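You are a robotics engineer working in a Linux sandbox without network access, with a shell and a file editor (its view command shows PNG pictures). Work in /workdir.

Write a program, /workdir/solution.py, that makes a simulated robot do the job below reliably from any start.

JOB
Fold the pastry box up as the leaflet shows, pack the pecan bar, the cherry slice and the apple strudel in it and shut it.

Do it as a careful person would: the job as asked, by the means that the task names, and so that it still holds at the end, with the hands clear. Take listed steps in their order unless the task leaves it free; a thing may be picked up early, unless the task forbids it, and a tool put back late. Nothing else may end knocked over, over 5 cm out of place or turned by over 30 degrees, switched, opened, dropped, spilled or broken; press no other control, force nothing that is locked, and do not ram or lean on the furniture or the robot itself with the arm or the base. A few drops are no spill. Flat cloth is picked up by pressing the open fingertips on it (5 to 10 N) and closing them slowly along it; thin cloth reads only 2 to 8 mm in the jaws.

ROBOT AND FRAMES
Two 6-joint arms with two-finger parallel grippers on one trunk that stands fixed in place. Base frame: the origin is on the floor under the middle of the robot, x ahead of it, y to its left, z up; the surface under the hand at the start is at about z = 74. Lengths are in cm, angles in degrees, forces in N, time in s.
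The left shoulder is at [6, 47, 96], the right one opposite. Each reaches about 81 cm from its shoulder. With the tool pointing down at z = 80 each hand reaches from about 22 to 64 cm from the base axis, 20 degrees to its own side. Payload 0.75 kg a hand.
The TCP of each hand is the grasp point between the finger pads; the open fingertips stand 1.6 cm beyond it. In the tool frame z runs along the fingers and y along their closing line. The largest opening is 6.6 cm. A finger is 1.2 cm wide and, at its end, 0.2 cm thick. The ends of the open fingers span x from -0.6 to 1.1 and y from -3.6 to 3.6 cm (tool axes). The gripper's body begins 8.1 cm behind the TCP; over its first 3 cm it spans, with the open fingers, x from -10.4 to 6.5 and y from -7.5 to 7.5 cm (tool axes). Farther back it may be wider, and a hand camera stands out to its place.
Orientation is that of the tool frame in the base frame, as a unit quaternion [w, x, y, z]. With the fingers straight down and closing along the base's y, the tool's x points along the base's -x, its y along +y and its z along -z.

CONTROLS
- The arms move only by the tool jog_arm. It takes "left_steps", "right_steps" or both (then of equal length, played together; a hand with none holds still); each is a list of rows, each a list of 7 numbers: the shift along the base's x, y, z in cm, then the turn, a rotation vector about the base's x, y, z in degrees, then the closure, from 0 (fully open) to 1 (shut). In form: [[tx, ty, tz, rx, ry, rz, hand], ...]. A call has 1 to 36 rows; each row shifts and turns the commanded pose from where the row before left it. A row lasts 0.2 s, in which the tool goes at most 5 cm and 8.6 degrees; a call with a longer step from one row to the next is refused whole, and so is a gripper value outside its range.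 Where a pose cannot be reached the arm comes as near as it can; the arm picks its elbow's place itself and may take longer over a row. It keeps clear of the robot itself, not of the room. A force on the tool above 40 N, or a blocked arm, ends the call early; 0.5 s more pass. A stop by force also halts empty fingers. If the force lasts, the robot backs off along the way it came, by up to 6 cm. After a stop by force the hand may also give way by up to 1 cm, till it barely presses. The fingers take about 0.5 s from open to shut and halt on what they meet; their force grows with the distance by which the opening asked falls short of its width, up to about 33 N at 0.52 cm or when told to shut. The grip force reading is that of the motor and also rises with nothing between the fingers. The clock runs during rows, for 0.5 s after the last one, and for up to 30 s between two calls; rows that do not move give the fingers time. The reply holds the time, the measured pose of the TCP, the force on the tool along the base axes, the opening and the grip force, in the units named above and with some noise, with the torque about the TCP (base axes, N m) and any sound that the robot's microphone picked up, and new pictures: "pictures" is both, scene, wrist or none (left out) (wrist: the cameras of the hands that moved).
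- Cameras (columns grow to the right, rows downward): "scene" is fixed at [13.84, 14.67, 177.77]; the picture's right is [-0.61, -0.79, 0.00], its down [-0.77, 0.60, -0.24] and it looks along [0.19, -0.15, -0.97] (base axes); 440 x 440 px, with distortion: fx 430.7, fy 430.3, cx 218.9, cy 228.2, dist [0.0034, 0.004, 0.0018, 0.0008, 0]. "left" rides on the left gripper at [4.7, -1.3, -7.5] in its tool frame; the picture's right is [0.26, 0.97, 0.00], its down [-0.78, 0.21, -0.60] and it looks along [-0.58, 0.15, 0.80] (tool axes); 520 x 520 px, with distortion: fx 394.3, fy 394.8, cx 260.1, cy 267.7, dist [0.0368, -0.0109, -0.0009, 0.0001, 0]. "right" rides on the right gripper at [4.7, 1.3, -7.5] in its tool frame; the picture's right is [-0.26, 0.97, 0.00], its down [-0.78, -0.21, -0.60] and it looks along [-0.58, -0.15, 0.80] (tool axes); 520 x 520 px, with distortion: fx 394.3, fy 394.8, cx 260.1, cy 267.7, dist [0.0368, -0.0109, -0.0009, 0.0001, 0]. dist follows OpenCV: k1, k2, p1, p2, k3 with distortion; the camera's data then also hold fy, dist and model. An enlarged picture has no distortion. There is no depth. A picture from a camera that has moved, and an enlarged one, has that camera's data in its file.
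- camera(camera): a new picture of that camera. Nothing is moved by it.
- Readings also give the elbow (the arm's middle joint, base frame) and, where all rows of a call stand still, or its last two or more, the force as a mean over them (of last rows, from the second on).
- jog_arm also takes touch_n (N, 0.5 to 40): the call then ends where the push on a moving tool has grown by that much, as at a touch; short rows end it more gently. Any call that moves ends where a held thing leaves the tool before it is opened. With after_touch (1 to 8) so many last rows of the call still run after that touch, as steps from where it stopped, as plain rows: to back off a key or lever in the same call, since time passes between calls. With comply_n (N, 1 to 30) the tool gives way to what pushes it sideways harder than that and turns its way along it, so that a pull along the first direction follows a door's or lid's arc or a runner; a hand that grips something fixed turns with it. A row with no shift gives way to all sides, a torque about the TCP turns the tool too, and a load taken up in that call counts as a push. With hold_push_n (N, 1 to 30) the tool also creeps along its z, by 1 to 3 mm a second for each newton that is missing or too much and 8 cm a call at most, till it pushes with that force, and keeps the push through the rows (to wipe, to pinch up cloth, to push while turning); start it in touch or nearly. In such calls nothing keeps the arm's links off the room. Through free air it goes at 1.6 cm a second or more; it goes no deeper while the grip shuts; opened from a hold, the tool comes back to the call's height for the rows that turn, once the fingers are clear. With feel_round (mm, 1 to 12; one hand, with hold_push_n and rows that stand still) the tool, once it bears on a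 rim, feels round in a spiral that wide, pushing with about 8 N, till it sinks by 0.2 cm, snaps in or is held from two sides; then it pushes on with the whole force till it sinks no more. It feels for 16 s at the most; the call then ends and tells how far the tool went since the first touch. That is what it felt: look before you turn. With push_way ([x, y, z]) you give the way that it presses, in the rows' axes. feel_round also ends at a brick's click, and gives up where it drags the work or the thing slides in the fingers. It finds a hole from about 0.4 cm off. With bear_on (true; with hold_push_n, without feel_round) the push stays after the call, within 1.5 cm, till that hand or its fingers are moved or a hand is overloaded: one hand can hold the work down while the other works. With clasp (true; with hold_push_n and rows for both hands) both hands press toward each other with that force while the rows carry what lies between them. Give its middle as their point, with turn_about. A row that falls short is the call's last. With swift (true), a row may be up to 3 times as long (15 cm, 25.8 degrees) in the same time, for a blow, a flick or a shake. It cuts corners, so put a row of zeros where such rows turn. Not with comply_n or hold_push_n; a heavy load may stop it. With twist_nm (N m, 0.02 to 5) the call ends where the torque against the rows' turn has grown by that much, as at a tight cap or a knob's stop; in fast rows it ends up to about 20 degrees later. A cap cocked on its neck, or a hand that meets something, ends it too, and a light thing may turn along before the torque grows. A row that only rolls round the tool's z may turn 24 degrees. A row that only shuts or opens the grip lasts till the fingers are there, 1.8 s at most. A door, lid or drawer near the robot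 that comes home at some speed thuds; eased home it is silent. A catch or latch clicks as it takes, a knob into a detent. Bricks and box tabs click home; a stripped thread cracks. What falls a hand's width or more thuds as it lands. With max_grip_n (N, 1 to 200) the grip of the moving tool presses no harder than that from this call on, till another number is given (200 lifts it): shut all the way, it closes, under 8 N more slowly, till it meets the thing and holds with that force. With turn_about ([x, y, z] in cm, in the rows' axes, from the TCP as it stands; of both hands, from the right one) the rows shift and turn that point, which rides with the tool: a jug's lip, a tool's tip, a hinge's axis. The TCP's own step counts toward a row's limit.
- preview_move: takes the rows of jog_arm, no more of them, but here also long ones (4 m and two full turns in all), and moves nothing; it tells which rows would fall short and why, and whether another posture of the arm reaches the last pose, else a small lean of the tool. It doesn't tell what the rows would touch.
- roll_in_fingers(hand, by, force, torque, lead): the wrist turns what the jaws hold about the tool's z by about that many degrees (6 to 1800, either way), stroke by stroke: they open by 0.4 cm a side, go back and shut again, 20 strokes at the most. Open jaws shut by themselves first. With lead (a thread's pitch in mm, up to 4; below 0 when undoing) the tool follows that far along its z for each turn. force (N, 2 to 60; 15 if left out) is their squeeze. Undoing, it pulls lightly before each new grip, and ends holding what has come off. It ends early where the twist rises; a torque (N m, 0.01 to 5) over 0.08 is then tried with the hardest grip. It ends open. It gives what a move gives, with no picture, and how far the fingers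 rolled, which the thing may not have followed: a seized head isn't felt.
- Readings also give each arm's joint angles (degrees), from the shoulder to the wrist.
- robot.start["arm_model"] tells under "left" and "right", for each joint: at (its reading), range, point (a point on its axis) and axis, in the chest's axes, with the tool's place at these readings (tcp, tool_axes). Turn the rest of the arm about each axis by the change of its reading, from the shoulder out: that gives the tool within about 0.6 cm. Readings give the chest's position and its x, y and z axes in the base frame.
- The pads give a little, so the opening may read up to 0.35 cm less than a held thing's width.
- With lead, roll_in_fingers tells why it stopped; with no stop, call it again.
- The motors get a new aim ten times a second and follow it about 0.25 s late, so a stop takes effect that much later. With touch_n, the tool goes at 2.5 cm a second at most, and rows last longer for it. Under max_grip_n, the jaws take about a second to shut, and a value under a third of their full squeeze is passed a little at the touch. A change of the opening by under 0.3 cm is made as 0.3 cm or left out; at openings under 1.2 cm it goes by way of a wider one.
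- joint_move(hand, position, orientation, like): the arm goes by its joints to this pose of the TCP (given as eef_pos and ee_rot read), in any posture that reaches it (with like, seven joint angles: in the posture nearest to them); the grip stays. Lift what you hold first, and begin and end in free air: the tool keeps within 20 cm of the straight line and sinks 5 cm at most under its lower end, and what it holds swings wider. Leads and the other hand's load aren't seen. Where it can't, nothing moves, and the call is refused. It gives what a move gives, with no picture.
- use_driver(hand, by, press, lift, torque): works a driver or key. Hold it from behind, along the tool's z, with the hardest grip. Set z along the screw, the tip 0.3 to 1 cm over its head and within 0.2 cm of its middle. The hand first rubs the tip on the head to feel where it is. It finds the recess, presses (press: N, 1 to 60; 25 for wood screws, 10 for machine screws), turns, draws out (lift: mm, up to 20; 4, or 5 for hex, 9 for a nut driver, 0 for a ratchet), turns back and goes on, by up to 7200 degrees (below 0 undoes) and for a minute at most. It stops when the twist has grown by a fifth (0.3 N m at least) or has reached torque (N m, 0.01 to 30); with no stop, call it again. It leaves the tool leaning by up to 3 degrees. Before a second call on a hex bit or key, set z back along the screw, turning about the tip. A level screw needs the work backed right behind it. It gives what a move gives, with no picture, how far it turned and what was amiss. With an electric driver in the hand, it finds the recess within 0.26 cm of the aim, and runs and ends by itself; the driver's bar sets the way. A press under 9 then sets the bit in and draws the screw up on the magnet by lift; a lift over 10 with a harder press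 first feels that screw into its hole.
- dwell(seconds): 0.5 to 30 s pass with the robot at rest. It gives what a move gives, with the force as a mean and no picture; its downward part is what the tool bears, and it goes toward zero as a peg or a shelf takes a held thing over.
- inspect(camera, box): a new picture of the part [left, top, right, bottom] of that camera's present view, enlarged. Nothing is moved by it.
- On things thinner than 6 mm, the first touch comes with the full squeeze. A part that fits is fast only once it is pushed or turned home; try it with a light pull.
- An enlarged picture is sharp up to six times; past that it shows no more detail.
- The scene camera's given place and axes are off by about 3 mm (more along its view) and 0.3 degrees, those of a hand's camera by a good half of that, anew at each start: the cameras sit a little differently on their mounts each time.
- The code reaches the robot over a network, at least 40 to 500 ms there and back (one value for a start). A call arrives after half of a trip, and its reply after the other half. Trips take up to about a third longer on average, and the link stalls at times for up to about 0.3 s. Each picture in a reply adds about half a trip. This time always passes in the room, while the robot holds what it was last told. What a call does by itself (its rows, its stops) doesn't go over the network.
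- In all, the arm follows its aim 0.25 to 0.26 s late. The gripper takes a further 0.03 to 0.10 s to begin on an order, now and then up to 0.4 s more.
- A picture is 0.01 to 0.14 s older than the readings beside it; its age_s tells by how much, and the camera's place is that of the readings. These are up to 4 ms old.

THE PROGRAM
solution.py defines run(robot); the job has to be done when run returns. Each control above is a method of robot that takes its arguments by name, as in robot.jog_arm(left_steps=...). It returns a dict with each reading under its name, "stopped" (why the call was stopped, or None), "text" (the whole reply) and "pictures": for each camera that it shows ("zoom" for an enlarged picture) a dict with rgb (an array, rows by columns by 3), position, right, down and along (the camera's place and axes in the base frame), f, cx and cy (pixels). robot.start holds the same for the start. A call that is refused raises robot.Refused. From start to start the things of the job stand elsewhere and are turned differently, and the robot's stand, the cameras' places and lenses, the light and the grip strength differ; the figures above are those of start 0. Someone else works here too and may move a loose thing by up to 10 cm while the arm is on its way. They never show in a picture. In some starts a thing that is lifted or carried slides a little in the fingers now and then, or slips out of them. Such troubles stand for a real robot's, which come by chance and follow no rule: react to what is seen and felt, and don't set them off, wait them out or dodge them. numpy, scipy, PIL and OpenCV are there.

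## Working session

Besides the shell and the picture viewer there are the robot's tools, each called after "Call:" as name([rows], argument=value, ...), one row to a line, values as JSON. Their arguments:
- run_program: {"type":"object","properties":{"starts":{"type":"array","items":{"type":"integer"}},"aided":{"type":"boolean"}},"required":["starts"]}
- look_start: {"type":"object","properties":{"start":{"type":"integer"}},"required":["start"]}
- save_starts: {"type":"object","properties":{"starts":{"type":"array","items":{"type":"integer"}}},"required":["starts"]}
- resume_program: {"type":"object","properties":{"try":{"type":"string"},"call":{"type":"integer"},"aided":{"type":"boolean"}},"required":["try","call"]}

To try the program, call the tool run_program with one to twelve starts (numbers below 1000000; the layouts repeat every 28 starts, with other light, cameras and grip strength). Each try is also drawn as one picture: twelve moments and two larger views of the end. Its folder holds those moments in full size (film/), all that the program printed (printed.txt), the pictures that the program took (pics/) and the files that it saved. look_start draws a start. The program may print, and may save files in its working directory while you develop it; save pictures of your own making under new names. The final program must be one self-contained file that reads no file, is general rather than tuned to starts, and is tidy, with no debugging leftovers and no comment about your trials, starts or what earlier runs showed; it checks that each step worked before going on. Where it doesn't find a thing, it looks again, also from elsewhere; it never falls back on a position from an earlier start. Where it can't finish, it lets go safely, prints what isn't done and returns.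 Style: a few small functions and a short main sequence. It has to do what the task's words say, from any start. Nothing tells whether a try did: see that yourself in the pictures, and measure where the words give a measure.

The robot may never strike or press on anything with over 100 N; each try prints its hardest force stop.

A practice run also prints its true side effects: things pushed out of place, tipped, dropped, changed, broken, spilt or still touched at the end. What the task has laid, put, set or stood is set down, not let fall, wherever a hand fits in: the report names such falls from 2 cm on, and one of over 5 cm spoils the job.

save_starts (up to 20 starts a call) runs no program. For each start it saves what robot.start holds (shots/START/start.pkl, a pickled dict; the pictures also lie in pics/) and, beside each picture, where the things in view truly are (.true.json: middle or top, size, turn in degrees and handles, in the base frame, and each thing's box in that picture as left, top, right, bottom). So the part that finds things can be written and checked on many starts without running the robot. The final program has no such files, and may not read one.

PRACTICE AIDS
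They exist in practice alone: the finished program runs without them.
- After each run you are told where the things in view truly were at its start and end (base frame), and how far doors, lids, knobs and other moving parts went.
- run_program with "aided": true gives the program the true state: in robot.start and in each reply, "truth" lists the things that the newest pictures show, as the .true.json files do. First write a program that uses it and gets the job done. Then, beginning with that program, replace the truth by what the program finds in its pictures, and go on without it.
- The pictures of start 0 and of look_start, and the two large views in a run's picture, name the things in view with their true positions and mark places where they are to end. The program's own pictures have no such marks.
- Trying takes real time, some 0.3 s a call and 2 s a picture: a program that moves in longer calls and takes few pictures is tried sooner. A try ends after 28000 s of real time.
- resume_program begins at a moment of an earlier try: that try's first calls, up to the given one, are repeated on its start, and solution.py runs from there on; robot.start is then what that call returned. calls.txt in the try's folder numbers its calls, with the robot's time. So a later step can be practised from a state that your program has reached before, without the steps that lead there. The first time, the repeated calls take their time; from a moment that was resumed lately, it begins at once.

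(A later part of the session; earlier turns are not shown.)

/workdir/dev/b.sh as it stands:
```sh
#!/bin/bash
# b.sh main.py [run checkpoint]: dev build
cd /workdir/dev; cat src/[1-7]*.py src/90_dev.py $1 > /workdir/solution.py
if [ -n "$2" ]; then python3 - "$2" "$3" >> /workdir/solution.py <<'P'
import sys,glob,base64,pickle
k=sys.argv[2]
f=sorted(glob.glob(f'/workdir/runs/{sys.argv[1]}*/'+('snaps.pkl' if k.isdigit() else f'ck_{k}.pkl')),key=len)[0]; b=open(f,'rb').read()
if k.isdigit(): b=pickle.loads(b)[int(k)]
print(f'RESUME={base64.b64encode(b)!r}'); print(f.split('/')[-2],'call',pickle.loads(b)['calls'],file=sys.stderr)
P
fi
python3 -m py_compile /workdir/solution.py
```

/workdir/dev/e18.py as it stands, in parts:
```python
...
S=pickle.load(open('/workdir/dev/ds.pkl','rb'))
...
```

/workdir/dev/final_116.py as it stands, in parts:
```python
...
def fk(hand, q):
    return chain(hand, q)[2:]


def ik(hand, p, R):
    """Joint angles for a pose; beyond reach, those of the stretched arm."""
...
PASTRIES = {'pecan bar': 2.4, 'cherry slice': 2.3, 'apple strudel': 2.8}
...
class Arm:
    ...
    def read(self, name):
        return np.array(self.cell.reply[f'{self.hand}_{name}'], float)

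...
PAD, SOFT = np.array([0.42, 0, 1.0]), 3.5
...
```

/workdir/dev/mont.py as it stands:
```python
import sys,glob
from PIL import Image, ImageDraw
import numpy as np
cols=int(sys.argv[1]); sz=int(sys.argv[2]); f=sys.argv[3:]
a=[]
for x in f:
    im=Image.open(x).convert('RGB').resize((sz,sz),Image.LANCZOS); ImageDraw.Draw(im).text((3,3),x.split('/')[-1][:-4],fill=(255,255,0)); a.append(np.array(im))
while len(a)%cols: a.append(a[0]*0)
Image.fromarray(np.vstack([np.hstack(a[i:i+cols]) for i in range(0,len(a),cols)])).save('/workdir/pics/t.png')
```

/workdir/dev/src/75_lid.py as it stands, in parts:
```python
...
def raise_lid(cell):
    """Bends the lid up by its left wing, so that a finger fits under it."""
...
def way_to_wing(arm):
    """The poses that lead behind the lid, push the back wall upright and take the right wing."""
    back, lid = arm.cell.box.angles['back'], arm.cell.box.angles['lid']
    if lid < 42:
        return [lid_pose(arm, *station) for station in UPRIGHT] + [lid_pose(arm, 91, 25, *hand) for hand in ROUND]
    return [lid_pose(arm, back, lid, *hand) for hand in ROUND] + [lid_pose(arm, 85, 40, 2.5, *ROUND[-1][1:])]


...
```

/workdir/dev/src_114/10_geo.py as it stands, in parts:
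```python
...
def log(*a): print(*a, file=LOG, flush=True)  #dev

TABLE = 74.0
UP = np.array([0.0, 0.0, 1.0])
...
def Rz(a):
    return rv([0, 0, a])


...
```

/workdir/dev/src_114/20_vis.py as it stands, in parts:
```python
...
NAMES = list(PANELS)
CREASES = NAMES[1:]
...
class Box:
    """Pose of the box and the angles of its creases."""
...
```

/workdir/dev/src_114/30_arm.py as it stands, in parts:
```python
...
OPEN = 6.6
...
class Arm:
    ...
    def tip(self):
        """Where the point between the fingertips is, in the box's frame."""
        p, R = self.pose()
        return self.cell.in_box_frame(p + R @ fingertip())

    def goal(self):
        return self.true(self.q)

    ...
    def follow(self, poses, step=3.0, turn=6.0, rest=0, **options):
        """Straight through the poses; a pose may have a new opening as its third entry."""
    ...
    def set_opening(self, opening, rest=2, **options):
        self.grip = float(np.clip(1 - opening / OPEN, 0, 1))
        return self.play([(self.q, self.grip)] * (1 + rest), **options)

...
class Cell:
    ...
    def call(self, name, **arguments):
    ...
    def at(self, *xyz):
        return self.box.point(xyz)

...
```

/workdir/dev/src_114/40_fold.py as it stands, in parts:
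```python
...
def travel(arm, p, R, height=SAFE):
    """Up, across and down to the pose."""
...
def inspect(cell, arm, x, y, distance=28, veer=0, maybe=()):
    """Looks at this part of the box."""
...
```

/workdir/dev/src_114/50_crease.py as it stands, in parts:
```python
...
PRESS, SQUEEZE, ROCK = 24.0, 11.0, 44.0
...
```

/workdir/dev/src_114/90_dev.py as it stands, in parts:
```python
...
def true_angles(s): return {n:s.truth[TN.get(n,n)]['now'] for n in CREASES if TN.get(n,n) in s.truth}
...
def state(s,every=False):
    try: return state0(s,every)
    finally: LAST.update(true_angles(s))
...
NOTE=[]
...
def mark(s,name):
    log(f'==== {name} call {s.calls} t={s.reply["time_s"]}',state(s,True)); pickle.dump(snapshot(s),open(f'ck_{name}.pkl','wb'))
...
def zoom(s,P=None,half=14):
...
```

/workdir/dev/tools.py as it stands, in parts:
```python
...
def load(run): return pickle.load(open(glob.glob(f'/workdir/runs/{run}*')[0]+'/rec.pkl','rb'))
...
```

```bash
cd /workdir/dev; cat > e24.py <<'E'
import glob,pickle,re,sys,numpy as np
g={}; exec(open('final_116.py').read(),g); globals().update(g)
np.set_printoptions(suppress=True,linewidth=200)
for d in sorted(glob.glob('../runs/114_start*'))+sorted(glob.glob('../runs/10[02]_start*'))+sorted(glob.glob('../runs/098_start*')):
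    try: R=pickle.load(open(d+'/replies.pkl','rb')); S=pickle.load(open(d+'/snaps.pkl','rb'))
    except Exception: continue
    def pose(k):
        s=pickle.loads(S[k])['right']; r=R[k]
        q=ik('right',np.array(r['right_eef_pos']),Rotation.from_quat(np.roll(r['right_ee_rot'],-1)).as_matrix())
        p,M=fk('right',q+s['errors'][:6]); return p+s['errors'][6:9],M,q
    ks=sorted(R); grab=None
    for k in ks[1:]:
        r=R[k]; w=r['right_opening']
        if 2.3<w<4.6 and r['right_grip_force']>2.5 and R[k-1]['right_opening']>4.6 and pose(k)[0][2]<79: grab=k; seen=False
        if grab and k>grab and not seen:
            if w<2.3 or k>grab+6: print(d[8:],k,'LOST' if w<2.3 else 'no look', k-grab, w); grab=None; continue
            if R[k]['time_s']-R[k-1]['time_s']<0.6 and r.get('truth'):
                p,M,q=pose(k); p0,M0,q0=pose(grab); pad=p+M@PAD
                ts=[t for t in r['truth'] if t['name'] in PASTRIES]
                if not ts: print(d[8:],k,'unseen'); seen=True; grab=None; continue
                t=min(ts,key=lambda t:np.linalg.norm(t['centre']-pad))
                t0=[u for u in R[grab]['truth'] if u['name']==t['name']]
                e0=(t0[0]['centre']-(p0+M0@PAD)) if t0 else np.zeros(3)
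                print(d[8:],k,t['name'][:5],'grab dz %.1f x %.1f'%(e0[2],e0@M0[:,0]),'| held dz %.1f x %.1f'%((t['centre']-pad)[2],(t['centre']-pad)@M[:,0]),'tilt',t['tilt'],'low %.1f'%(t['foot_top_z'][0]-74),'w',R[grab]['right_opening'],w,'g',r['right_grip_force'],'dq',(q-q0)[[0,3,4,5]].round(0),'lean %.0f'%np.degrees(np.arccos(-M0[2,2])))
                seen=True; grab=None
E
python3 e24.py
```

```text
114_start124 757 pecan grab dz -0.6 x -0.0 | held dz -0.5 x -0.1 tilt 0 low 7.1 w 3.69 3.69 g 3.1 dq [ 18.  -2.  53. -11.] lean 24
114_start124 780 cherr grab dz -0.4 x -0.3 | held dz -0.4 x -0.3 tilt 0 low 7.4 w 3.28 3.28 g 4.3 dq [ 12.  10.  45. -30.] lean 20
114_start124 807 apple grab dz -0.4 x -0.4 | held dz -0.4 x -0.5 tilt 1 low 7.7 w 3.42 3.41 g 5.4 dq [  4.  16.  40. -46.] lean 16
114_start125 849 pecan grab dz -0.5 x 0.3 | held dz -0.5 x 0.1 tilt 1 low 8.8 w 3.64 3.64 g 5.4 dq [ 10.  -9. -29.  82.] lean 36
114_start125 873 cherr grab dz -0.4 x 0.3 | held dz -0.4 x 0.0 tilt 1 low 9.0 w 3.37 3.37 g 2.9 dq [ 16. -16.   1. 100.] lean 24
114_start125 896 apple grab dz -0.4 x 0.1 | held dz -0.4 x -0.3 tilt 0 low 9.1 w 3.54 3.54 g 3.1 dq [ 22. -18.  16. 107.] lean 20
114_start126 739 pecan grab dz -0.5 x 0.4 | held dz -0.5 x 0.5 tilt 0 low 8.3 w 3.7 3.7 g 4.4 dq [ 17. -17.  12.  60.] lean 28
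114_start126 763 cherr grab dz -0.3 x 0.4 | held dz -0.2 x 0.5 tilt 1 low 8.1 w 3.33 3.33 g 3.9 dq [ 15. -13.  36.  53.] lean 12
114_start126 788 apple grab dz -0.5 x 0.4 | held dz -0.4 x 0.6 tilt 0 low 7.9 w 3.46 3.46 g 4.2 dq [10. -5. 50. 36.] lean 4
114_start127 866 pecan grab dz -0.4 x 0.9 | held dz -0.1 x 0.6 tilt 0 low 8.0 w 3.68 3.68 g 3.8 dq [ 30.   5.  47. -30.] lean 20
114_start127 905 cherr grab dz -0.7 x 0.8 | held dz -0.3 x 0.6 tilt 1 low 7.6 w 3.44 3.44 g 3.8 dq [ 29.   5.  36. -37.] lean 8
114_start127 934 apple grab dz -0.3 x 0.5 | held dz -0.1 x 0.4 tilt 1 low 8.1 w 3.62 3.62 g 2.4 dq [ 20.   0.  33. -45.] lean 0
114_start128 761 pecan grab dz -0.4 x 0.3 | held dz -0.4 x 0.4 tilt 0 low 7.6 w 3.65 3.65 g 4.7 dq [ 16.  11.  44. -40.] lean 24
114_start128 784 cherr grab dz -0.3 x 0.0 | held dz -0.4 x 0.3 tilt 0 low 7.4 w 3.28 3.28 g 5.5 dq [ 32.   3.  30. -23.] lean 12
114_start128 809 apple grab dz -0.3 x 0.1 | held dz -0.5 x 0.4 tilt 0 low 7.1 w 3.45 3.45 g 3.8 dq [ 43.   1.  21. -14.] lean 4
114_start129 787 pecan grab dz -0.4 x 0.4 | held dz -0.3 x 0.2 tilt 1 low 8.5 w 3.67 3.67 g 3.2 dq [ 36. -11.   4.  80.] lean 28
114_start129 811 cherr grab dz -0.4 x 0.5 | held dz -0.1 x 0.4 tilt 0 low 8.5 w 3.29 3.29 g 4.4 dq [34. -8. 19. 72.] lean 12
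114_start129 839 apple grab dz -0.5 x 0.4 | held dz -0.2 x 0.2 tilt 1 low 8.7 w 3.46 3.45 g 4.6 dq [35. -5. 12. 66.] lean 8
114_start130 755 pecan grab dz -0.4 x 0.7 | held dz -0.3 x 0.8 tilt 0 low 8.3 w 3.65 3.65 g 5.2 dq [ 14. -34.  33.  68.] lean 24
114_start130 801 apple grab dz -0.4 x 0.5 | held dz -0.4 x 0.5 tilt 1 low 7.7 w 3.55 3.55 g 3.5 dq [23. -3. 29. 34.] lean 4
114_start131 715 pecan grab dz -0.3 x 0.4 | held dz -0.3 x 0.1 tilt 1 low 8.4 w 3.69 3.69 g 4.8 dq [  4. -77.  22.  83.] lean 40
114_start131 740 cherr grab dz -0.4 x 0.2 | held dz -0.4 x 0.1 tilt 0 low 7.6 w 3.38 3.38 g 3.7 dq [ 18. -36.  21.  51.] lean 32
114_start131 766 apple grab dz -0.7 x 0.2 | held dz -0.8 x 0.1 tilt 0 low 7.2 w 3.46 3.46 g 5.5 dq [ 26. -15.  20.  32.] lean 24
114_start132 802 pecan grab dz -0.2 x -0.1 | held dz -0.1 x -0.5 tilt 1 low 9.2 w 3.7 3.7 g 3.3 dq [  40. -122.   45.  106.] lean 28
114_start132 825 cherr grab dz -0.2 x -0.6 | held dz 0.0 x -0.9 tilt 1 low 8.2 w 3.36 3.36 g 4.5 dq [ 29.   6.  58. -41.] lean 7
114_start132 854 apple grab dz -0.6 x -0.0 | held dz -0.5 x -0.3 tilt 1 low 8.4 w 3.44 3.42 g 4.1 dq [ 18.   5.  52. -55.] lean 4
114_start133 770 pecan grab dz -0.4 x 0.2 | held dz -0.4 x 0.2 tilt 1 low 9.5 w 3.7 3.7 g 3.6 dq [   2.   55.    4. -150.] lean 28
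114_start133 809 cherr grab dz -0.1 x 0.3 | held dz -0.0 x 0.1 tilt 1 low 8.9 w 3.3 3.3 g 4.2 dq [27. -5. 12. 87.] lean 12
114_start133 834 apple grab dz -0.6 x 0.4 | held dz -0.5 x 0.1 tilt 0 low 8.9 w 3.57 3.57 g 2.6 dq [33. -4. 25. 91.] lean 8
114_start134 777 pecan grab dz -0.5 x 0.3 | held dz -0.5 x 0.3 tilt 1 low 7.6 w 3.68 3.68 g 4.1 dq [ 14. -36.  36.  43.] lean 28
114_start134 839 apple grab dz -0.5 x 0.1 | held dz -0.7 x 0.2 tilt 0 low 7.0 w 3.56 3.56 g 3.4 dq [31. -2. 19. 16.] lean 8
114_start135 768 pecan grab dz -0.4 x 0.3 | held dz -0.3 x 0.1 tilt 0 low 8.8 w 3.67 3.67 g 5.0 dq [27. -4.  2. 85.] lean 24
114_start135 790 cherr grab dz -0.3 x 0.4 | held dz -0.1 x 0.3 tilt 0 low 8.8 w 3.54 3.51 g 2.3 dq [34. -7. 25. 94.] lean 12
100_start103 405 LOST 2 1.99
100_start103 733 pecan grab dz -0.4 x 0.4 | held dz -0.4 x 0.2 tilt 1 low 8.4 w 3.66 3.66 g 4.8 dq [  5. -75.  21.  81.] lean 40
100_start103 754 cherr grab dz -0.4 x -0.1 | held dz -0.3 x -0.2 tilt 1 low 7.6 w 3.5 3.5 g 2.5 dq [ 18. -25.  24.  39.] lean 28
100_start103 781 apple grab dz -0.9 x 0.6 | held dz -0.9 x 0.6 tilt 0 low 7.2 w 3.58 3.58 g 3.6 dq [ 26. -15.  17.  30.] lean 24
100_start69 810 pecan grab dz -0.3 x 0.1 | held dz -0.3 x -0.2 tilt 1 low 8.6 w 3.68 3.68 g 4.6 dq [ 10. -10. -22.  83.] lean 32
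100_start69 835 cherr grab dz -0.4 x -0.0 | held dz -0.5 x -0.2 tilt 0 low 8.7 w 3.32 3.32 g 4.3 dq [ 15. -14.   9.  98.] lean 20
100_start69 861 apple grab dz -0.6 x 0.4 | held dz -0.8 x 0.1 tilt 1 low 8.9 w 3.64 3.64 g 3.4 dq [ 20. -15.  24. 103.] lean 16
100_start75 824 pecan grab dz -0.6 x 0.2 | held dz -0.6 x 0.1 tilt 1 low 8.3 w 3.67 3.67 g 4.0 dq [  4. -78.  22.  83.] lean 40
100_start75 873 apple grab dz -0.4 x -0.0 | held dz -0.5 x -0.1 tilt 0 low 7.5 w 3.5 3.5 g 3.3 dq [ 26. -15.  19.  32.] lean 24
100_start85 845 LOST 1 1.0
100_start85 863 LOST 1 1.27
100_start85 882 pecan grab dz -0.7 x 1.4 | held dz -0.7 x 1.0 tilt 1 low 6.0 w 3.64 3.64 g 4.8 dq [23.  0.  0. -2.] lean 40
100_start85 905 cherr grab dz -0.5 x 0.9 | held dz -0.5 x 0.7 tilt 1 low 6.6 w 3.31 3.31 g 5.5 dq [ 28.  -4. -20.  27.] lean 36
100_start85 932 apple grab dz -0.3 x 0.5 | held dz -0.8 x 0.4 tilt 0 low 7.1 w 3.57 3.57 g 3.0 dq [24. -3. 16. 26.] lean 8
100_start86 790 pecan grab dz -0.4 x 0.5 | held dz -0.3 x 0.4 tilt 0 low 7.9 w 3.67 3.67 g 3.7 dq [ 26. -29.  29.  44.] lean 28
100_start86 814 cherr grab dz -0.2 x 0.4 | held dz -0.1 x 0.4 tilt 0 low 7.5 w 3.41 3.41 g 3.6 dq [20. -9. 42. 17.] lean 12
100_start86 837 apple grab dz -0.5 x 0.5 | held dz -0.3 x 0.4 tilt 1 low 7.3 w 3.58 3.58 g 3.3 dq [12. -4. 45. -0.] lean 8
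100_start87 446 LOST 1 2.28
100_start87 775 pecan grab dz -0.4 x 0.2 | held dz -0.4 x -0.5 tilt 1 low 9.3 w 3.66 3.66 g 4.9 dq [  17.   46.    5. -140.] lean 24
100_start87 801 cherr grab dz -0.8 x 0.4 | held dz -0.7 x 0.2 tilt 0 low 8.6 w 3.12 3.21 g 4.6 dq [39. -5.  9. 85.] lean 12
100_start87 827 apple grab dz -0.9 x 0.5 | held dz -0.9 x 0.2 tilt 1 low 8.7 w 3.49 3.49 g 3.8 dq [45. -3. 33. 89.] lean 4
100_start88 791 pecan grab dz -0.5 x 0.6 | held dz -0.4 x 0.6 tilt 0 low 8.0 w 3.67 3.67 g 4.6 dq [ 27. -23.  19.  59.] lean 28
100_start88 813 cherr grab dz -0.2 x 0.4 | held dz -0.1 x 0.3 tilt 0 low 7.7 w 3.28 3.28 g 4.0 dq [30. -8. 23. 42.] lean 12
100_start88 838 apple grab dz -0.7 x 0.3 | held dz -0.6 x 0.3 tilt 0 low 7.7 w 3.56 3.53 g 4.7 dq [35. -4.  8. 40.] lean 8
100_start89 860 pecan grab dz -0.1 x 0.3 | held dz -0.2 x 0.3 tilt 1 low 8.3 w 3.68 3.68 g 3.2 dq [ 35. -10.  -0.  58.] lean 24
100_start89 885 cherr grab dz -0.3 x 0.5 | held dz -0.5 x 0.5 tilt 0 low 8.2 w 3.32 3.32 g 4.6 dq [36. -9. 22. 61.] lean 12
100_start89 910 apple grab dz -0.6 x 0.4 | held dz -0.6 x 0.5 tilt 0 low 8.1 w 3.56 3.56 g 3.7 dq [36. -4. 42. 54.] lean 4
100_start90 863 pecan grab dz -0.5 x 0.7 | held dz -0.4 x 0.4 tilt 0 low 8.1 w 3.67 3.67 g 4.3 dq [ 12. -39.  20.  72.] lean 32
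100_start90 887 cherr grab dz -0.5 x 0.7 | held dz -0.6 x 0.6 tilt 0 low 7.8 w 3.22 3.22 g 5.7 dq [ 17. -14.  27.  46.] lean 17
100_start90 912 apple grab dz -0.9 x 0.6 | held dz -1.0 x 0.6 tilt 0 low 7.6 w 3.36 3.39 g 5.6 dq [22. -8. 19. 39.] lean 12
100_start91 445 LOST 2 1.55
100_start96 839 pecan grab dz -0.5 x 0.2 | held dz -0.6 x -0.1 tilt 1 low 8.5 w 3.65 3.65 g 4.4 dq [  17. -111.   35.  101.] lean 36
100_start96 891 apple grab dz -0.8 x 0.4 | held dz -0.9 x 0.2 tilt 0 low 7.8 w 3.48 3.48 g 4.6 dq [  2.  23.  40. -54.] lean 20
100_start97 809 pecan grab dz -0.6 x 0.2 | held dz -1.0 x 0.3 tilt 1 low 7.9 w 3.71 3.71 g 3.2 dq [ 10.  -8. -19.  79.] lean 32
100_start97 833 cherr grab dz -0.6 x 0.2 | held dz -0.6 x -0.1 tilt 0 low 8.8 w 3.28 3.28 g 4.8 dq [ 15. -13.   9.  93.] lean 20
100_start97 859 apple grab dz -0.3 x 0.2 | held dz -0.3 x -0.0 tilt 0 low 9.0 w 3.45 3.45 g 3.6 dq [ 20. -15.  23. 100.] lean 16
102_start113 802 LOST 2 1.26
102_start113 837 LOST 1 1.18
102_start113 857 pecan grab dz 0.1 x 0.4 | held dz 0.1 x 0.1 tilt 6 low 6.9 w 3.85 3.85 g 3.3 dq [ 8. -1. 11. -3.] lean 28
102_start113 888 pecan grab dz -0.0 x 0.9 | held dz -0.2 x 0.8 tilt 7 low 6.0 w 3.7 3.7 g 3.2 dq [14. -9. -2. 21.] lean 28
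102_start113 937 cherr grab dz -0.4 x 0.8 | held dz -0.6 x 0.7 tilt 0 low 7.3 w 3.37 3.37 g 3.6 dq [ 36. -14. -29.  50.] lean 36
102_start115 760 pecan grab dz -0.2 x -0.1 | held dz -0.2 x -0.4 tilt 1 low 9.8 w 3.67 3.67 g 3.5 dq [  13.   55.    1. -152.] lean 28
102_start115 783 cherr grab dz -0.4 x 0.4 | held dz -0.3 x 0.1 tilt 1 low 8.5 w 3.24 3.24 g 5.7 dq [38. -5. 11. 84.] lean 12
102_start115 808 apple grab dz -0.6 x 0.4 | held dz -1.0 x 0.1 tilt 2 low 8.2 w 3.47 3.47 g 3.7 dq [44. -5. 25. 90.] lean 8
102_start117 714 pecan grab dz -0.8 x 0.5 | held dz -0.8 x 0.5 tilt 0 low 8.0 w 3.69 3.69 g 4.4 dq [ 34. -10.  -5.  57.] lean 28
102_start117 737 cherr grab dz -0.4 x 0.2 | held dz -0.3 x 0.2 tilt 0 low 8.3 w 3.36 3.36 g 4.2 dq [36. -9. 24. 61.] lean 12
102_start117 763 apple grab dz -0.6 x 0.1 | held dz -0.7 x 0.1 tilt 1 low 8.1 w 3.53 3.53 g 3.4 dq [36. -8. 36. 59.] lean 8
098_start29 770 pecan grab dz -0.5 x 1.0 | held dz -0.6 x 0.7 tilt 0 low 6.4 w 4.14 4.09 g 2.9 dq [24.  1. -2. -1.] lean 40
098_start29 792 pecan grab dz -0.8 x 1.0 | held dz -0.8 x 1.1 tilt 1 low 6.0 w 3.7 3.7 g 2.9 dq [ 2. -4. -7. 15.] lean 40
098_start29 817 cherr grab dz -0.5 x 0.9 | held dz -0.8 x 0.9 tilt 2 low 6.5 w 3.42 3.42 g 4.4 dq [ 28.  -7. -17.  31.] lean 32
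098_start29 843 apple grab dz -0.4 x 0.7 | held dz -0.5 x 0.5 tilt 0 low 7.4 w 3.59 3.59 g 2.7 dq [24. -3. 16. 27.] lean 8
098_start35 789 pecan grab dz -0.3 x 0.2 | held dz -0.4 x 0.7 tilt 1 low 9.1 w 3.67 3.67 g 3.8 dq [  15.   48.   13. -133.] lean 24
098_start35 815 cherr grab dz -0.4 x 0.1 | held dz -0.5 x 0.6 tilt 1 low 8.9 w 3.2 3.2 g 5.8 dq [  16.   43.   -8. -126.] lean 24
098_start35 841 LOST 2 0.82
098_start35 860 apple grab dz -1.0 x 0.7 | held dz -1.1 x 0.9 tilt 0 low 6.4 w 3.55 3.55 g 4.0 dq [ 15.   7.   0. -18.] lean 24
098_start51 757 pecan grab dz -0.4 x 0.5 | held dz -0.4 x 0.4 tilt 0 low 9.3 w 3.63 3.63 g 5.1 dq [27. -5.  3. 87.] lean 24
098_start51 781 cherr grab dz -0.3 x 0.3 | held dz -1.0 x 0.4 tilt 1 low 8.3 w 3.51 3.22 g 5.9 dq [35. -7. 27. 95.] lean 12
098_start51 806 apple grab dz -0.6 x 0.7 | held dz -0.5 x 0.6 tilt 0 low 9.3 w 3.4 3.4 g 4.3 dq [42. -4. 50. 96.] lean 4
098_start56 800 pecan grab dz -0.5 x 0.7 | held dz -0.3 x 0.6 tilt 0 low 7.5 w 3.66 3.66 g 5.0 dq [ 21. -11.   2.  45.] lean 28
098_start56 822 cherr grab dz -0.1 x 0.6 | held dz 0.0 x 0.5 tilt 0 low 7.9 w 3.38 3.38 g 3.5 dq [20. -9. 26. 43.] lean 12
098_start56 846 apple grab dz -0.6 x 0.4 | held dz -0.5 x 0.5 tilt 0 low 7.8 w 3.53 3.53 g 3.1 dq [17. -3. 40. 32.] lean 4
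098_start57 774 pecan grab dz -0.6 x 1.1 | held dz -0.7 x 0.9 tilt 6 low 6.2 w 3.87 3.87 g 3.3 dq [24.  1.  1.  6.] lean 41
098_start57 799 cherr grab dz -0.9 x 0.9 | held dz -0.9 x 0.8 tilt 0 low 7.0 w 3.2 3.2 g 5.1 dq [ 29.  -4. -19.  27.] lean 37
098_start57 825 apple grab dz -0.2 x 0.6 | held dz -0.3 x 0.6 tilt 0 low 7.7 w 3.55 3.55 g 4.9 dq [25. -3. 17. 28.] lean 8
098_start60 748 pecan grab dz -0.4 x 0.8 | held dz -0.4 x 0.7 tilt 0 low 8.0 w 3.67 3.67 g 4.0 dq [ 27. -23.  18.  57.] lean 28
098_start60 771 cherr grab dz -0.5 x 0.5 | held dz -0.4 x 0.4 tilt 0 low 7.7 w 3.33 3.33 g 5.3 dq [31. -7. 22. 40.] lean 12
098_start60 796 apple grab dz -0.5 x 0.3 | held dz -0.5 x 0.3 tilt 0 low 7.1 w 3.53 3.53 g 3.4 dq [35. -2. 12. 36.] lean 4
098_start64 854 pecan grab dz -0.5 x 0.8 | held dz -0.5 x 0.5 tilt 0 low 7.3 w 3.67 3.67 g 3.5 dq [ 21.  -4.  54. -18.] lean 20
098_start64 878 cherr grab dz -0.3 x 0.3 | held dz -0.3 x 0.2 tilt 0 low 7.8 w 3.21 3.21 g 5.9 dq [ 15.   5.  47. -39.] lean 8
098_start65 947 pecan grab dz -0.2 x -0.2 | held dz -0.1 x -0.1 tilt 1 low 7.5 w 3.68 3.68 g 3.6 dq [ 12.   6.  54. -33.] lean 20
098_start65 972 cherr grab dz -0.5 x 0.0 | held dz -0.4 x 0.2 tilt 0 low 7.2 w 3.33 3.33 g 4.8 dq [ 28.  -0.  40. -15.] lean 12
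098_start65 996 apple grab dz -0.5 x 0.3 | held dz -0.5 x 0.5 tilt 0 low 7.0 w 3.45 3.5 g 4.6 dq [40. -0. 33. -9.] lean 8
098_start68 861 pecan grab dz -0.5 x 0.4 | held dz -0.5 x 0.1 tilt 1 low 8.8 w 3.65 3.65 g 5.4 dq [  17. -111.   35.  104.] lean 36
098_start68 886 cherr grab dz -0.7 x 0.1 | held dz -0.8 x -0.0 tilt 1 low 7.0 w 3.31 3.31 g 3.7 dq [ 10.  10.  48. -27.] lean 20
098_start68 914 apple grab dz -0.7 x 0.6 | held dz -0.8 x 0.5 tilt 1 low 7.6 w 3.5 3.5 g 4.9 dq [  2.  21.  42. -49.] lean 20
098_start76 768 pecan grab dz -0.4 x 0.5 | held dz -0.3 x -0.1 tilt 1 low 9.0 w 3.67 3.67 g 4.3 dq [  41. -118.   44.  106.] lean 28
098_start76 791 cherr grab dz -0.2 x 0.5 | held dz -0.2 x -0.0 tilt 1 low 7.6 w 3.31 3.28 g 5.4 dq [ 28.   8.  56. -39.] lean 12
098_start76 816 apple grab dz -0.6 x 0.8 | held dz -0.5 x 0.3 tilt 0 low 8.2 w 3.59 3.59 g 3.5 dq [ 17.  12.  52. -60.] lean 8
```

```bash
cd /workdir/dev; R=../runs/116_start138; python3 - <<'E'
import glob
fs=sorted(glob.glob('/workdir/runs/116_start138/pics/*.png'),key=lambda f:int(f.split('/')[-1].split('_')[0]))
open('/tmp/fs','w').write(' '.join(fs[-3:]))
E
python3 mont.py 3 520 $(cat /tmp/fs)
```

```text
(no output)
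```

View /workdir/pics/t.png

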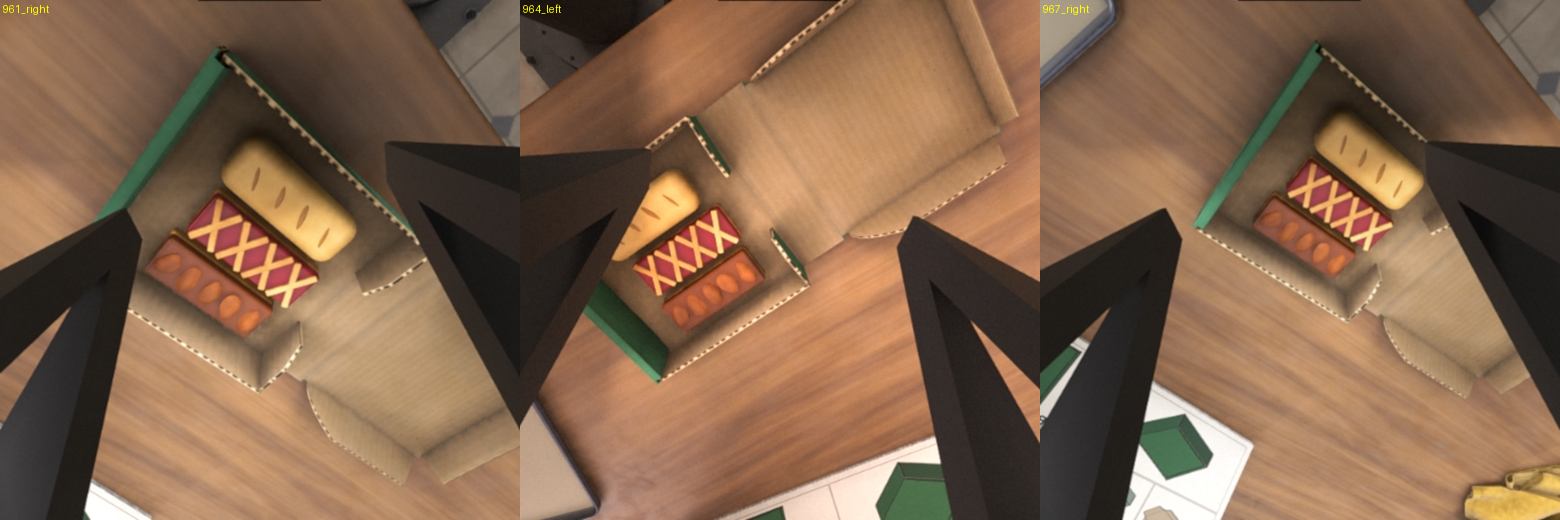

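```bash
cd /workdir/dev; cp -r src src_116; cat > m3.py <<'E'
def main(cell):
    cell.verbose=1
    t=cell.truth['pastry box']
    A={n:0. for n in NAMES}; A.update({n:89.6 for n in CREASES if n not in('back','lid')}); A.update({'top':87,'inner':92,'left back ear':94,'right back ear':94,'left wing':86,'right wing':65,'flap':91}); A.update(true_angles(cell))
    cell.box=Box([*t['centre'][:2],TABLE],Rz(t['yaw']),A)
    cell.cov[24:,24:]=np.diag(np.square([0.05,0.05,0.4]+[1]*len(CREASES)))
    cell.right.load=-18*UP; cell.right.grip=0.97
    arm=cell.left
    log('start',state(cell,True),cell.right.tip(),cell.right.read('contact_force'))
    for a in ((0,20,36),(0,14,30,-30),(0,18,30,30),(0,20,36)): inspect(cell,arm,*a)
    cell.call('camera',camera='scene')
    raise_lid(cell); cell.mark('raised')
    Y=cell.box.R[:,1]
    poses = way_to_wing(arm)
    travel(arm, poses[0][0] + 15 * UP + 3 * Y, poses[0][1], height=arm.goal()[0][2])
    arm.set_opening(OPEN, 0, max_grip_n=SQUEEZE)
    last=None
    for i,pose in enumerate(poses[:-3]):
        n=4 if i in(1,2) else 1
        for k in range(1,n+1):
            q=pose if k==n else (last[0]+(pose[0]-last[0])*k/n,pose[1])
            NOTE.append(f'guard {cell.right.tip().round(1)} {cell.right.read("contact_force").round(0)}')
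            arm.follow([q],step=1.2,turn=3)
            if i<3: zoom(cell,cell.at(0,22,4),16)
        last=pose
        if abs(cell.truth['pastry box']['centre'][1]-t['centre'][1])>5: break
E
./b.sh m3.py; sed -n 817,821p ../runs/116_start140/calls.txt
```

```text
817 1401.3 s jog_arm
818 1403.5 s jog_arm
819 1403.6 s camera
820 1411.7 s jog_arm
821 1413.7 s jog_arm
```

Call:
resume_program(try="116_start140", call=819, aided=true)

```text
start 140: the program ran to its end; ended at 1471 s after 47 calls; force stops 0; side effects: bake box roll is still touched; bake box lid is still touched; picture: runs/117_start140/film.png
truly, at the start (base frame, cm): pastry box middle [35.0, 13.6, 74.1], turned 14.0 degrees; pecan bar middle [49.4, -17.7, 75.6], turned -166.0 degrees; pastry box inside top [35.0, 13.8, 74.3], turned 14.0 degrees; cherry slice middle [42.3, -19.5, 75.5], turned -166.0 degrees; apple strudel middle [35.1, -21.3, 75.8], turned -168.0 degrees; pastry box left side middle [24.7, 11.0, 74.1], turned to 0.0 degrees (shut 90.0, open 0.0); pastry box front wall middle [37.7, 2.8, 74.1], turned to -0.0 degrees (shut 90.0, open 0.0); pastry box wall top middle [38.4, 0.3, 74.1], turned to -0.0 degrees (shut 90.0, open 0.0); pastry box right side middle [45.4, 16.2, 74.1], turned to 0.0 degrees (shut 90.0, open 0.0); pastry box left front ear middle [27.5, -0.1, 74.1], turned to -0.0 degrees (shut 90.0, open 0.0); pastry box back wall middle [32.3, 24.4, 74.1], turned to -0.0 degrees (shut 90.0, open 0.0); pastry box inner wall middle [39.0, -2.2, 74.1], turned to -0.0 degrees (shut 90.0, open 0.0); pastry box left back ear middle [22.0, 21.8, 74.1], turned to 0.0 degrees (shut 90.0, open 0.0); baking tray middle [42.3, -19.5, 74.5], turned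 -166.0 degrees; pastry box right front ear middle [48.1, 5.1, 74.1], turned to -0.0 degrees (shut 90.0, open 0.0); pastry box right back ear middle [42.6, 27.0, 74.1], turned to 0.0 degrees (shut 90.0, open 0.0)
truly, at the end (base frame, cm): pastry box middle [40.9, 2.7, 74.1], turned 1.0 degrees; pecan bar middle [45.6, 3.5, 75.5], turned -178.0 degrees; pastry box inside top [40.9, 2.9, 74.3], turned 1.0 degrees; cherry slice middle [40.9, 3.3, 75.4], turned -178.0 degrees; apple strudel middle [36.2, 2.6, 75.7], turned -179.0 degrees; pastry box wall top middle [41.1, -5.9, 78.7], turned to 85.2 degrees (shut 90.0, open 0.0); pastry box front wall middle [41.1, -6.2, 76.4], turned to 89.4 degrees (shut 90.0, open 0.0); pastry box inner wall middle [41.1, -5.5, 76.5], turned to 93.8 degrees (shut 90.0, open 0.0); pastry box right lid wing middle [49.4, 7.8, 86.6], turned to 67.8 degrees (shut 90.0, open 0.0); pastry box right back ear middle [46.6, 11.3, 76.4], turned to 92.5 degrees (shut 90.0, open 0.0); pastry box lid middle [40.7, 9.2, 86.7], turned to 15.3 degrees (shut 90.0, open 0.0); pastry box back wall middle [40.6, 11.6, 76.4], turned to 90.7 degrees (shut 90.0, open 0.0); pastry box right side middle [49.3, 2.9, 76.4], turned to 88.9 degrees (shut 90.0, open 0.0); pastry box left side middle [32.4, 2.5, 76.4], turned to 89.1 degrees (shut 90.0, open 0.0); pastry box lid flap middle [40.8, 5.2, 94.2], turned to 91.7 degrees (shut 90.0, open 0.0); baking tray middle [42.3, -19.5, 74.5], turned -166.0 degrees
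truly, parts that move: pastry box left side turns from 90 (shut) to 0 (open) degrees: 0 at the start, 0 to 134.9 on the way, 89.1 at the end; pastry box front wall turns from 90 (shut) to 0 (open) degrees: -0 at the start, -0.1 to 92.8 on the way, 89.4 at the end; pastry box wall top turns from 90 (shut) to 0 (open) degrees: -0 at the start, -0 to 85.9 on the way, 85.2 at the end; pastry box right side turns from 90 (shut) to 0 (open) degrees: 0 at the start, 0 to 130.6 on the way, 88.9 at the end; pastry box left front ear turns from 90 (shut) to 0 (open) degrees: -0 at the start, -1.3 to 172 on the way, 89.6 at the end; pastry box back wall turns from 90 (shut) to 0 (open) degrees: -0 at the start, -1.4 to 90.7 on the way, 90.7 at the end; pastry box inner wall turns from 90 (shut) to 0 (open) degrees: -0 at the start, -0 to 121.4 on the way, 93.8 at the end; pastry box left back ear turns from 90 (shut) to 0 (open) degrees: 0 at the start, -1.3 to 172 on the way, 93.1 at the end
```

```bash
cd /workdir/dev; cut -c1-210 ../runs/117_start140/log.txt; python3 mont.py 5 310 $(ls ../runs/117_start140/fit_*.jpg | tail -10)
```

```text
start front=89.3 top=85.2 inner=93.8 left=89.1 LFE=89.6 LBE=93.1 right=88.9 RFE=89.6 RBE=92.5 @40.9,2.7,1 [-0.53 -8.02  4.44] [ 1.5  2.2 12. ]
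2l -4.5,23.3,27.3 e0.0,0.0,-0.1 F-4,4,-1 w6.59/0   
  3   look0 q=0.56 189 [98, 188, 188, 189] step [-1.6  0.6  0.  -0.3 -0.5  0.3] err [-0. -0.  0.] flap=92±1 LW=86±1 RW=65±1
4l -1.4,18.2,21.4 e-0.1,0.1,-0.1 F-6,5,-0 w6.59/0   
  5   look1 q=0.56 231 [230, 230, 231, 229] step [-0.3 -0.2 -0.3 -0.1  0.2 -0.1] err [0. 0. 0.] flap=92±1 LW=86±1 RW=66±1
6l -4.4,18.7,21.3 e-0.1,0.0,-0.1 F10,-7,1 w6.59/0   
  7   look2 q=0.54 183 [182, 182, 183, 182] step [-0.1 -0.3  0.1  0.   0.  -0.1] err [0.  0.  0.1] flap=92±1 LW=86±1 RW=66±1
8l -4.5,23.3,27.2 e0.0,-0.0,-0.2 F2,-1,-4 w6.59/0   
  9   look3 q=0.57 199 [199, 199, 198, 199] step [-0.   0.1  0.  -0.   0.   0. ] err [-0.   0.   0.2] flap=93±1 LW=86±1 RW=66±1
11l -7.6,22.4,10.9 e0.7,0.1,3.3 F7,-1,-4 w6.59/0  flap=91.8 LW=85.2 
12l -8.1,22.5,7.5 e-0.0,0.1,-0.1 F2,1,4 w6.59/0   
13l -8.1,22.5,7.4 e-0.1,0.1,-0.2 F1,-1,3 w3.61/0   
14l -8.1,22.4,1.8 e0.0,-0.0,-0.0 F-4,2,4 w3.61/0   
15l -8.0,22.4,1.8 e0.1,-0.0,-0.0 F-3,2,3 w0.27/6  LW=84.6 
16l -7.9,9.5,13.5 e0.2,0.4,-0.2 F-5,11,-2 w0.27/6  back=73.9 lid=7.6 LW=85.2 
17l -7.9,9.5,13.5 e0.2,0.3,-0.2 F-3,6,-2 w3.96/0  back=16.7 lid=-2.8 
18l -7.9,9.5,13.5 e0.2,0.3,-0.1 F-3,5,-0 w3.96/0   
19l -8.1,9.2,17.4 e-0.0,0.0,-0.3 F1,-2,-5 w3.96/0   
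==== raised call 19 t=1441.9 front=89.4 top=85.2 inner=93.8 back=16.7 lid=-2.8 flap=91.8 left=89.1 LFE=89.6 LBE=93.1 LW=85.3 right=89.0 RFE=89.6 RBE=92.5 @40.9,2.7,1
20l 6.0,34.9,17.9 e-0.9,-1.5,-0.1 F9,3,-2 w3.96/0  RW=67.8 
21l 7.0,36.3,18.0 e-0.1,0.1,-0.1 F9,2,-2 w3.96/0   
22l 7.0,36.3,17.9 e-0.1,0.1,-0.1 F10,2,-4 w6.57/0   
23l 7.1,33.4,3.1 e0.0,0.1,0.0 F-6,-0,4 w6.57/0 guard [-0.6 -8.1  4.4] [ 1.  1. 13.]  
26l 6.9,31.2,3.2 e-0.1,0.1,-0.1 F7,1,-6 w6.57/0 guard [-0.6 -8.1  4.4] [ 1.  1. 12.]  
28l 6.9,29.1,3.5 e-0.2,0.1,-0.2 F8,2,-7 w6.57/0 guard [-0.6 -8.1  4.4] [ 1.  1. 12.]  
30l 6.9,27.1,3.8 e-0.2,0.1,-0.2 F7,1,-6 w6.57/0 guard [-0.6 -8.1  4.4] [ 0.  1. 13.]  
32l 6.9,25.0,4.0 e-0.2,0.1,-0.2 F5,1,-7 w6.57/0 guard [-0.6 -8.1  4.4] [ 1.  0. 13.]  
34l 7.0,24.0,5.6 e-0.1,0.2,-0.1 F8,1,-7 w6.57/0 guard [-0.6 -8.1  4.4] [ 1.  0. 12.]  
36l 7.0,22.8,7.2 e-0.1,0.1,-0.1 F8,0,-6 w6.57/0 guard [-0.6 -8.1  4.4] [ 1. -0. 12.] back=36.0 
38l 6.9,21.8,8.5 e-0.2,0.2,-0.4 F0,0,-6 w6.57/0 guard [-0.6 -8.1  4.4] [ 1.  1. 14.]  
40l 7.0,20.6,10.3 e-0.1,0.1,-0.1 F0,-1,-5 w6.57/0 guard [-0.6 -8.1  4.4] [ 1.  1. 13.] lid=2.7 
42l 7.1,16.5,12.5 e0.0,0.3,-0.1 F1,0,-6 w6.57/0 guard [-0.6 -8.1  4.4] [ 1.  0. 13.] back=58.9 lid=4.8 
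43l 7.3,12.8,13.0 e0.2,0.2,0.1 F-7,3,1 w6.57/0 guard [-0.6 -8.1  4.4] [ 0.  1. 14.] back=71.9 lid=7.0 
44l 7.4,11.2,9.5 e0.2,0.3,0.2 F-7,5,3 w6.57/0 guard [-0.6 -8.1  4.4] [ 2.  0. 13.] back=77.1 
45l 7.4,10.5,8.1 e0.3,0.4,0.1 F-6,5,2 w6.57/0 guard [-0.6 -8.1  4.4] [ 0.  0. 13.] back=81.2 
46l 7.3,9.3,8.2 e0.2,0.4,0.2 F-7,5,3 w6.57/0 guard [-0.6 -8.1  4.4] [ 1.  1. 13.] back=89.4 
47l 7.8,8.4,8.6 e0.6,0.8,0.2 F-5,6,2 w6.57/0 guard [-0.6 -8.1  4.4] [ 1.  1. 13.] back=90.7 lid=15.3 
==== end call 47 t 1471.4 front=89.4 top=85.2 inner=93.8 back=90.7 lid=15.3 flap=91.7 left=89.1 LFE=89.6 LBE=93.1 LW=85.2 right=88.9 RFE=89.6 RBE=92.5 RW=67.8 @40.9,2.7,1
```

View /workdir/pics/t.png

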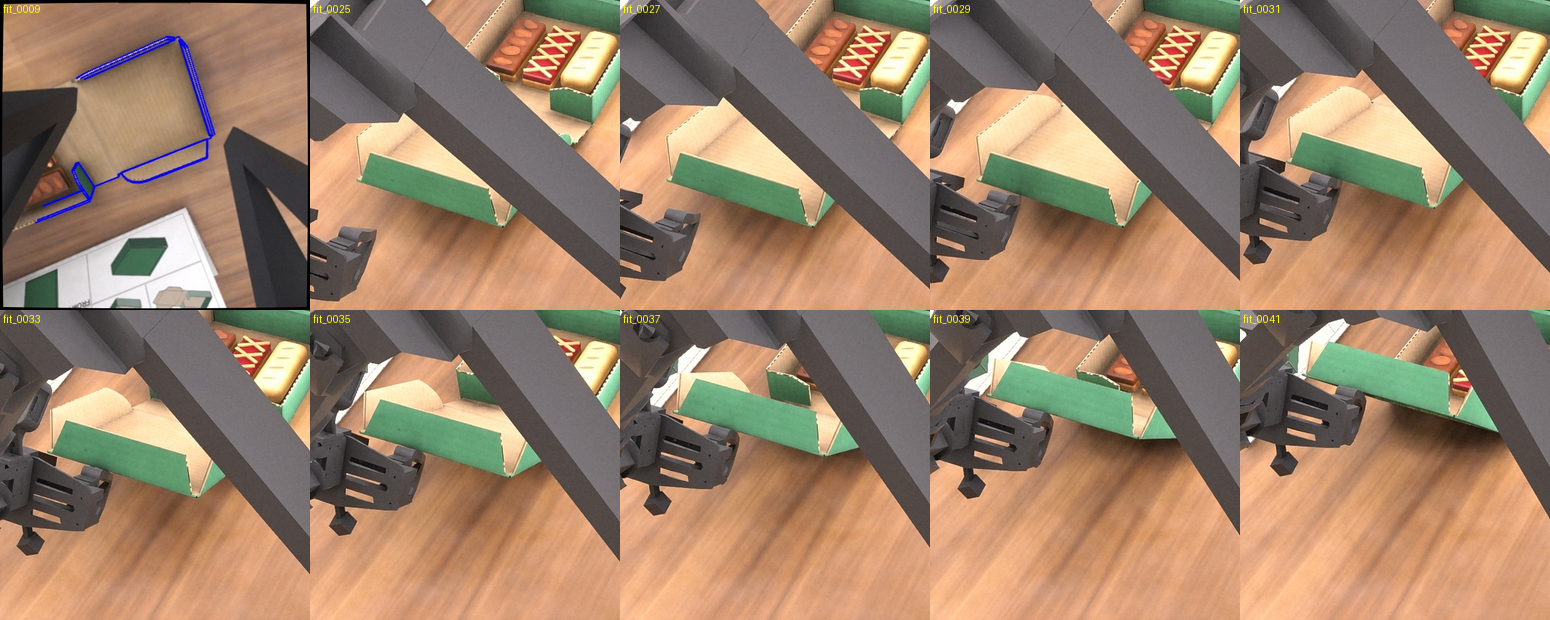

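```bash
cd /workdir/dev; cat > m3.py <<'E'
import os
def setup(cell):
    cell.verbose=0
    t=cell.truth['pastry box']
    A={n:0. for n in NAMES}; A.update({n:89.6 for n in CREASES if n not in('back','lid')}); A.update({'top':87,'inner':92,'left back ear':94,'right back ear':94,'left wing':86,'right wing':65,'flap':91}); A.update(true_angles(cell))
    cell.box=Box([*t['centre'][:2],TABLE],Rz(t['yaw']),A)
    cell.cov[24:,24:]=np.diag(np.square([0.05,0.05,0.4]+[1]*len(CREASES)))
    cell.right.load=-18*UP; cell.right.grip=0.97
    for a in ((0,14,30,-30),(0,18,30,30),(0,20,36)): inspect(cell,cell.left,*a)
    cell.call('camera',camera='scene')
    cell.verbose=1
def G(cell): log('      guard',cell.right.tip().round(2),cell.right.read("contact_force").round(0),cell.truth['pastry box']['centre'])
def main(cell):
    setup(cell); arm=cell.left
    rng=np.random.default_rng(int.from_bytes(os.urandom(4)))
    d=rng.normal(0,0.3,3).round(1); log('offset',d); arm.errors[6:9]-=d
    G(cell); raise_lid(cell); cell.mark('raised'); G(cell)
    Y=cell.box.R[:,1]
    poses = way_to_wing(arm)
    travel(arm, poses[0][0] + 15 * UP + 3 * Y, poses[0][1], height=arm.goal()[0][2])
    arm.set_opening(OPEN, 0, max_grip_n=SQUEEZE); G(cell)
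    arm.follow(poses[:-3], step=1.2, turn=3); G(cell)
E
./b.sh m3.py
```

```text
(no output)
```

Call:
resume_program(try="116_start140", call=819, aided=true)

```text
start 140: the program ran to its end; ended at 1465 s after 26 calls; force stops 0; side effects: bake box roll is still touched; bake box lid is still touched; picture: runs/118_start140/film.png
truly, at the start (base frame, cm): pastry box middle [35.0, 13.6, 74.1], turned 14.0 degrees; pecan bar middle [49.4, -17.7, 75.6], turned -166.0 degrees; pastry box inside top [35.0, 13.8, 74.3], turned 14.0 degrees; cherry slice middle [42.3, -19.5, 75.5], turned -166.0 degrees; apple strudel middle [35.1, -21.3, 75.8], turned -168.0 degrees; pastry box left side middle [24.7, 11.0, 74.1], turned to 0.0 degrees (shut 90.0, open 0.0); pastry box front wall middle [37.7, 2.8, 74.1], turned to -0.0 degrees (shut 90.0, open 0.0); pastry box wall top middle [38.4, 0.3, 74.1], turned to -0.0 degrees (shut 90.0, open 0.0); pastry box right side middle [45.4, 16.2, 74.1], turned to 0.0 degrees (shut 90.0, open 0.0); pastry box left front ear middle [27.5, -0.1, 74.1], turned to -0.0 degrees (shut 90.0, open 0.0); pastry box back wall middle [32.3, 24.4, 74.1], turned to -0.0 degrees (shut 90.0, open 0.0); pastry box inner wall middle [39.0, -2.2, 74.1], turned to -0.0 degrees (shut 90.0, open 0.0); pastry box left back ear middle [22.0, 21.8, 74.1], turned to 0.0 degrees (shut 90.0, open 0.0); baking tray middle [42.3, -19.5, 74.5], turned -166.0 degrees; pastry box right front ear middle [48.1, 5.1, 74.1], turned to -0.0 degrees (shut 90.0, open 0.0); pastry box right back ear middle [42.6, 27.0, 74.1], turned to 0.0 degrees (shut 90.0, open 0.0)
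truly, at the end (base frame, cm): pastry box middle [40.7, 2.7, 74.1], turned 2.0 degrees; pecan bar middle [45.4, 3.6, 75.5], turned -177.0 degrees; pastry box inside top [40.7, 2.8, 74.3], turned 2.0 degrees; cherry slice middle [40.7, 3.3, 75.4], turned -177.0 degrees; apple strudel middle [36.1, 2.5, 75.7], turned -178.0 degrees; pastry box wall top middle [41.1, -5.9, 78.7], turned to 85.2 degrees (shut 90.0, open 0.0); pastry box front wall middle [41.1, -6.3, 76.4], turned to 89.4 degrees (shut 90.0, open 0.0); pastry box inner wall middle [41.1, -5.5, 76.5], turned to 93.8 degrees (shut 90.0, open 0.0); pastry box right lid wing middle [49.1, 7.9, 86.6], turned to 67.8 degrees (shut 90.0, open 0.0); pastry box right back ear middle [46.3, 11.4, 76.4], turned to 92.7 degrees (shut 90.0, open 0.0); pastry box lid middle [40.4, 9.2, 86.7], turned to 15.5 degrees (shut 90.0, open 0.0); pastry box back wall middle [40.3, 11.5, 76.4], turned to 90.7 degrees (shut 90.0, open 0.0); pastry box right side middle [49.2, 3.0, 76.4], turned to 88.9 degrees (shut 90.0, open 0.0); pastry box left side middle [32.3, 2.3, 76.4], turned to 89.1 degrees (shut 90.0, open 0.0); baking tray middle [42.3, -19.5, 74.5], turned -166.0 degrees; pastry box lid flap middle [40.6, 5.1, 94.2], turned to 91.6 degrees (shut 90.0, open 0.0)
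truly, parts that move: pastry box left side turns from 90 (shut) to 0 (open) degrees: 0 at the start, 0 to 89.1 on the way, 89.1 at the end; pastry box front wall turns from 90 (shut) to 0 (open) degrees: -0 at the start, -0 to 89.6 on the way, 89.4 at the end; pastry box wall top turns from 90 (shut) to 0 (open) degrees: -0 at the start, -0 to 85.2 on the way, 85.2 at the end; pastry box right side turns from 90 (shut) to 0 (open) degrees: 0 at the start, 0 to 89 on the way, 88.9 at the end; pastry box left front ear turns from 90 (shut) to 0 (open) degrees: -0 at the start, -0 to -0 on the way, -0 at the end; pastry box back wall turns from 90 (shut) to 0 (open) degrees: -0 at the start, -0 to 90.7 on the way, 90.7 at the end; pastry box inner wall turns from 90 (shut) to 0 (open) degrees: -0 at the start, -0 to 93.8 on the way, 93.8 at the end; pastry box left back ear turns from 90 (shut) to 0 (open) degrees: 0 at the start, 0 to 93.1 on the way, 93 at the end
```

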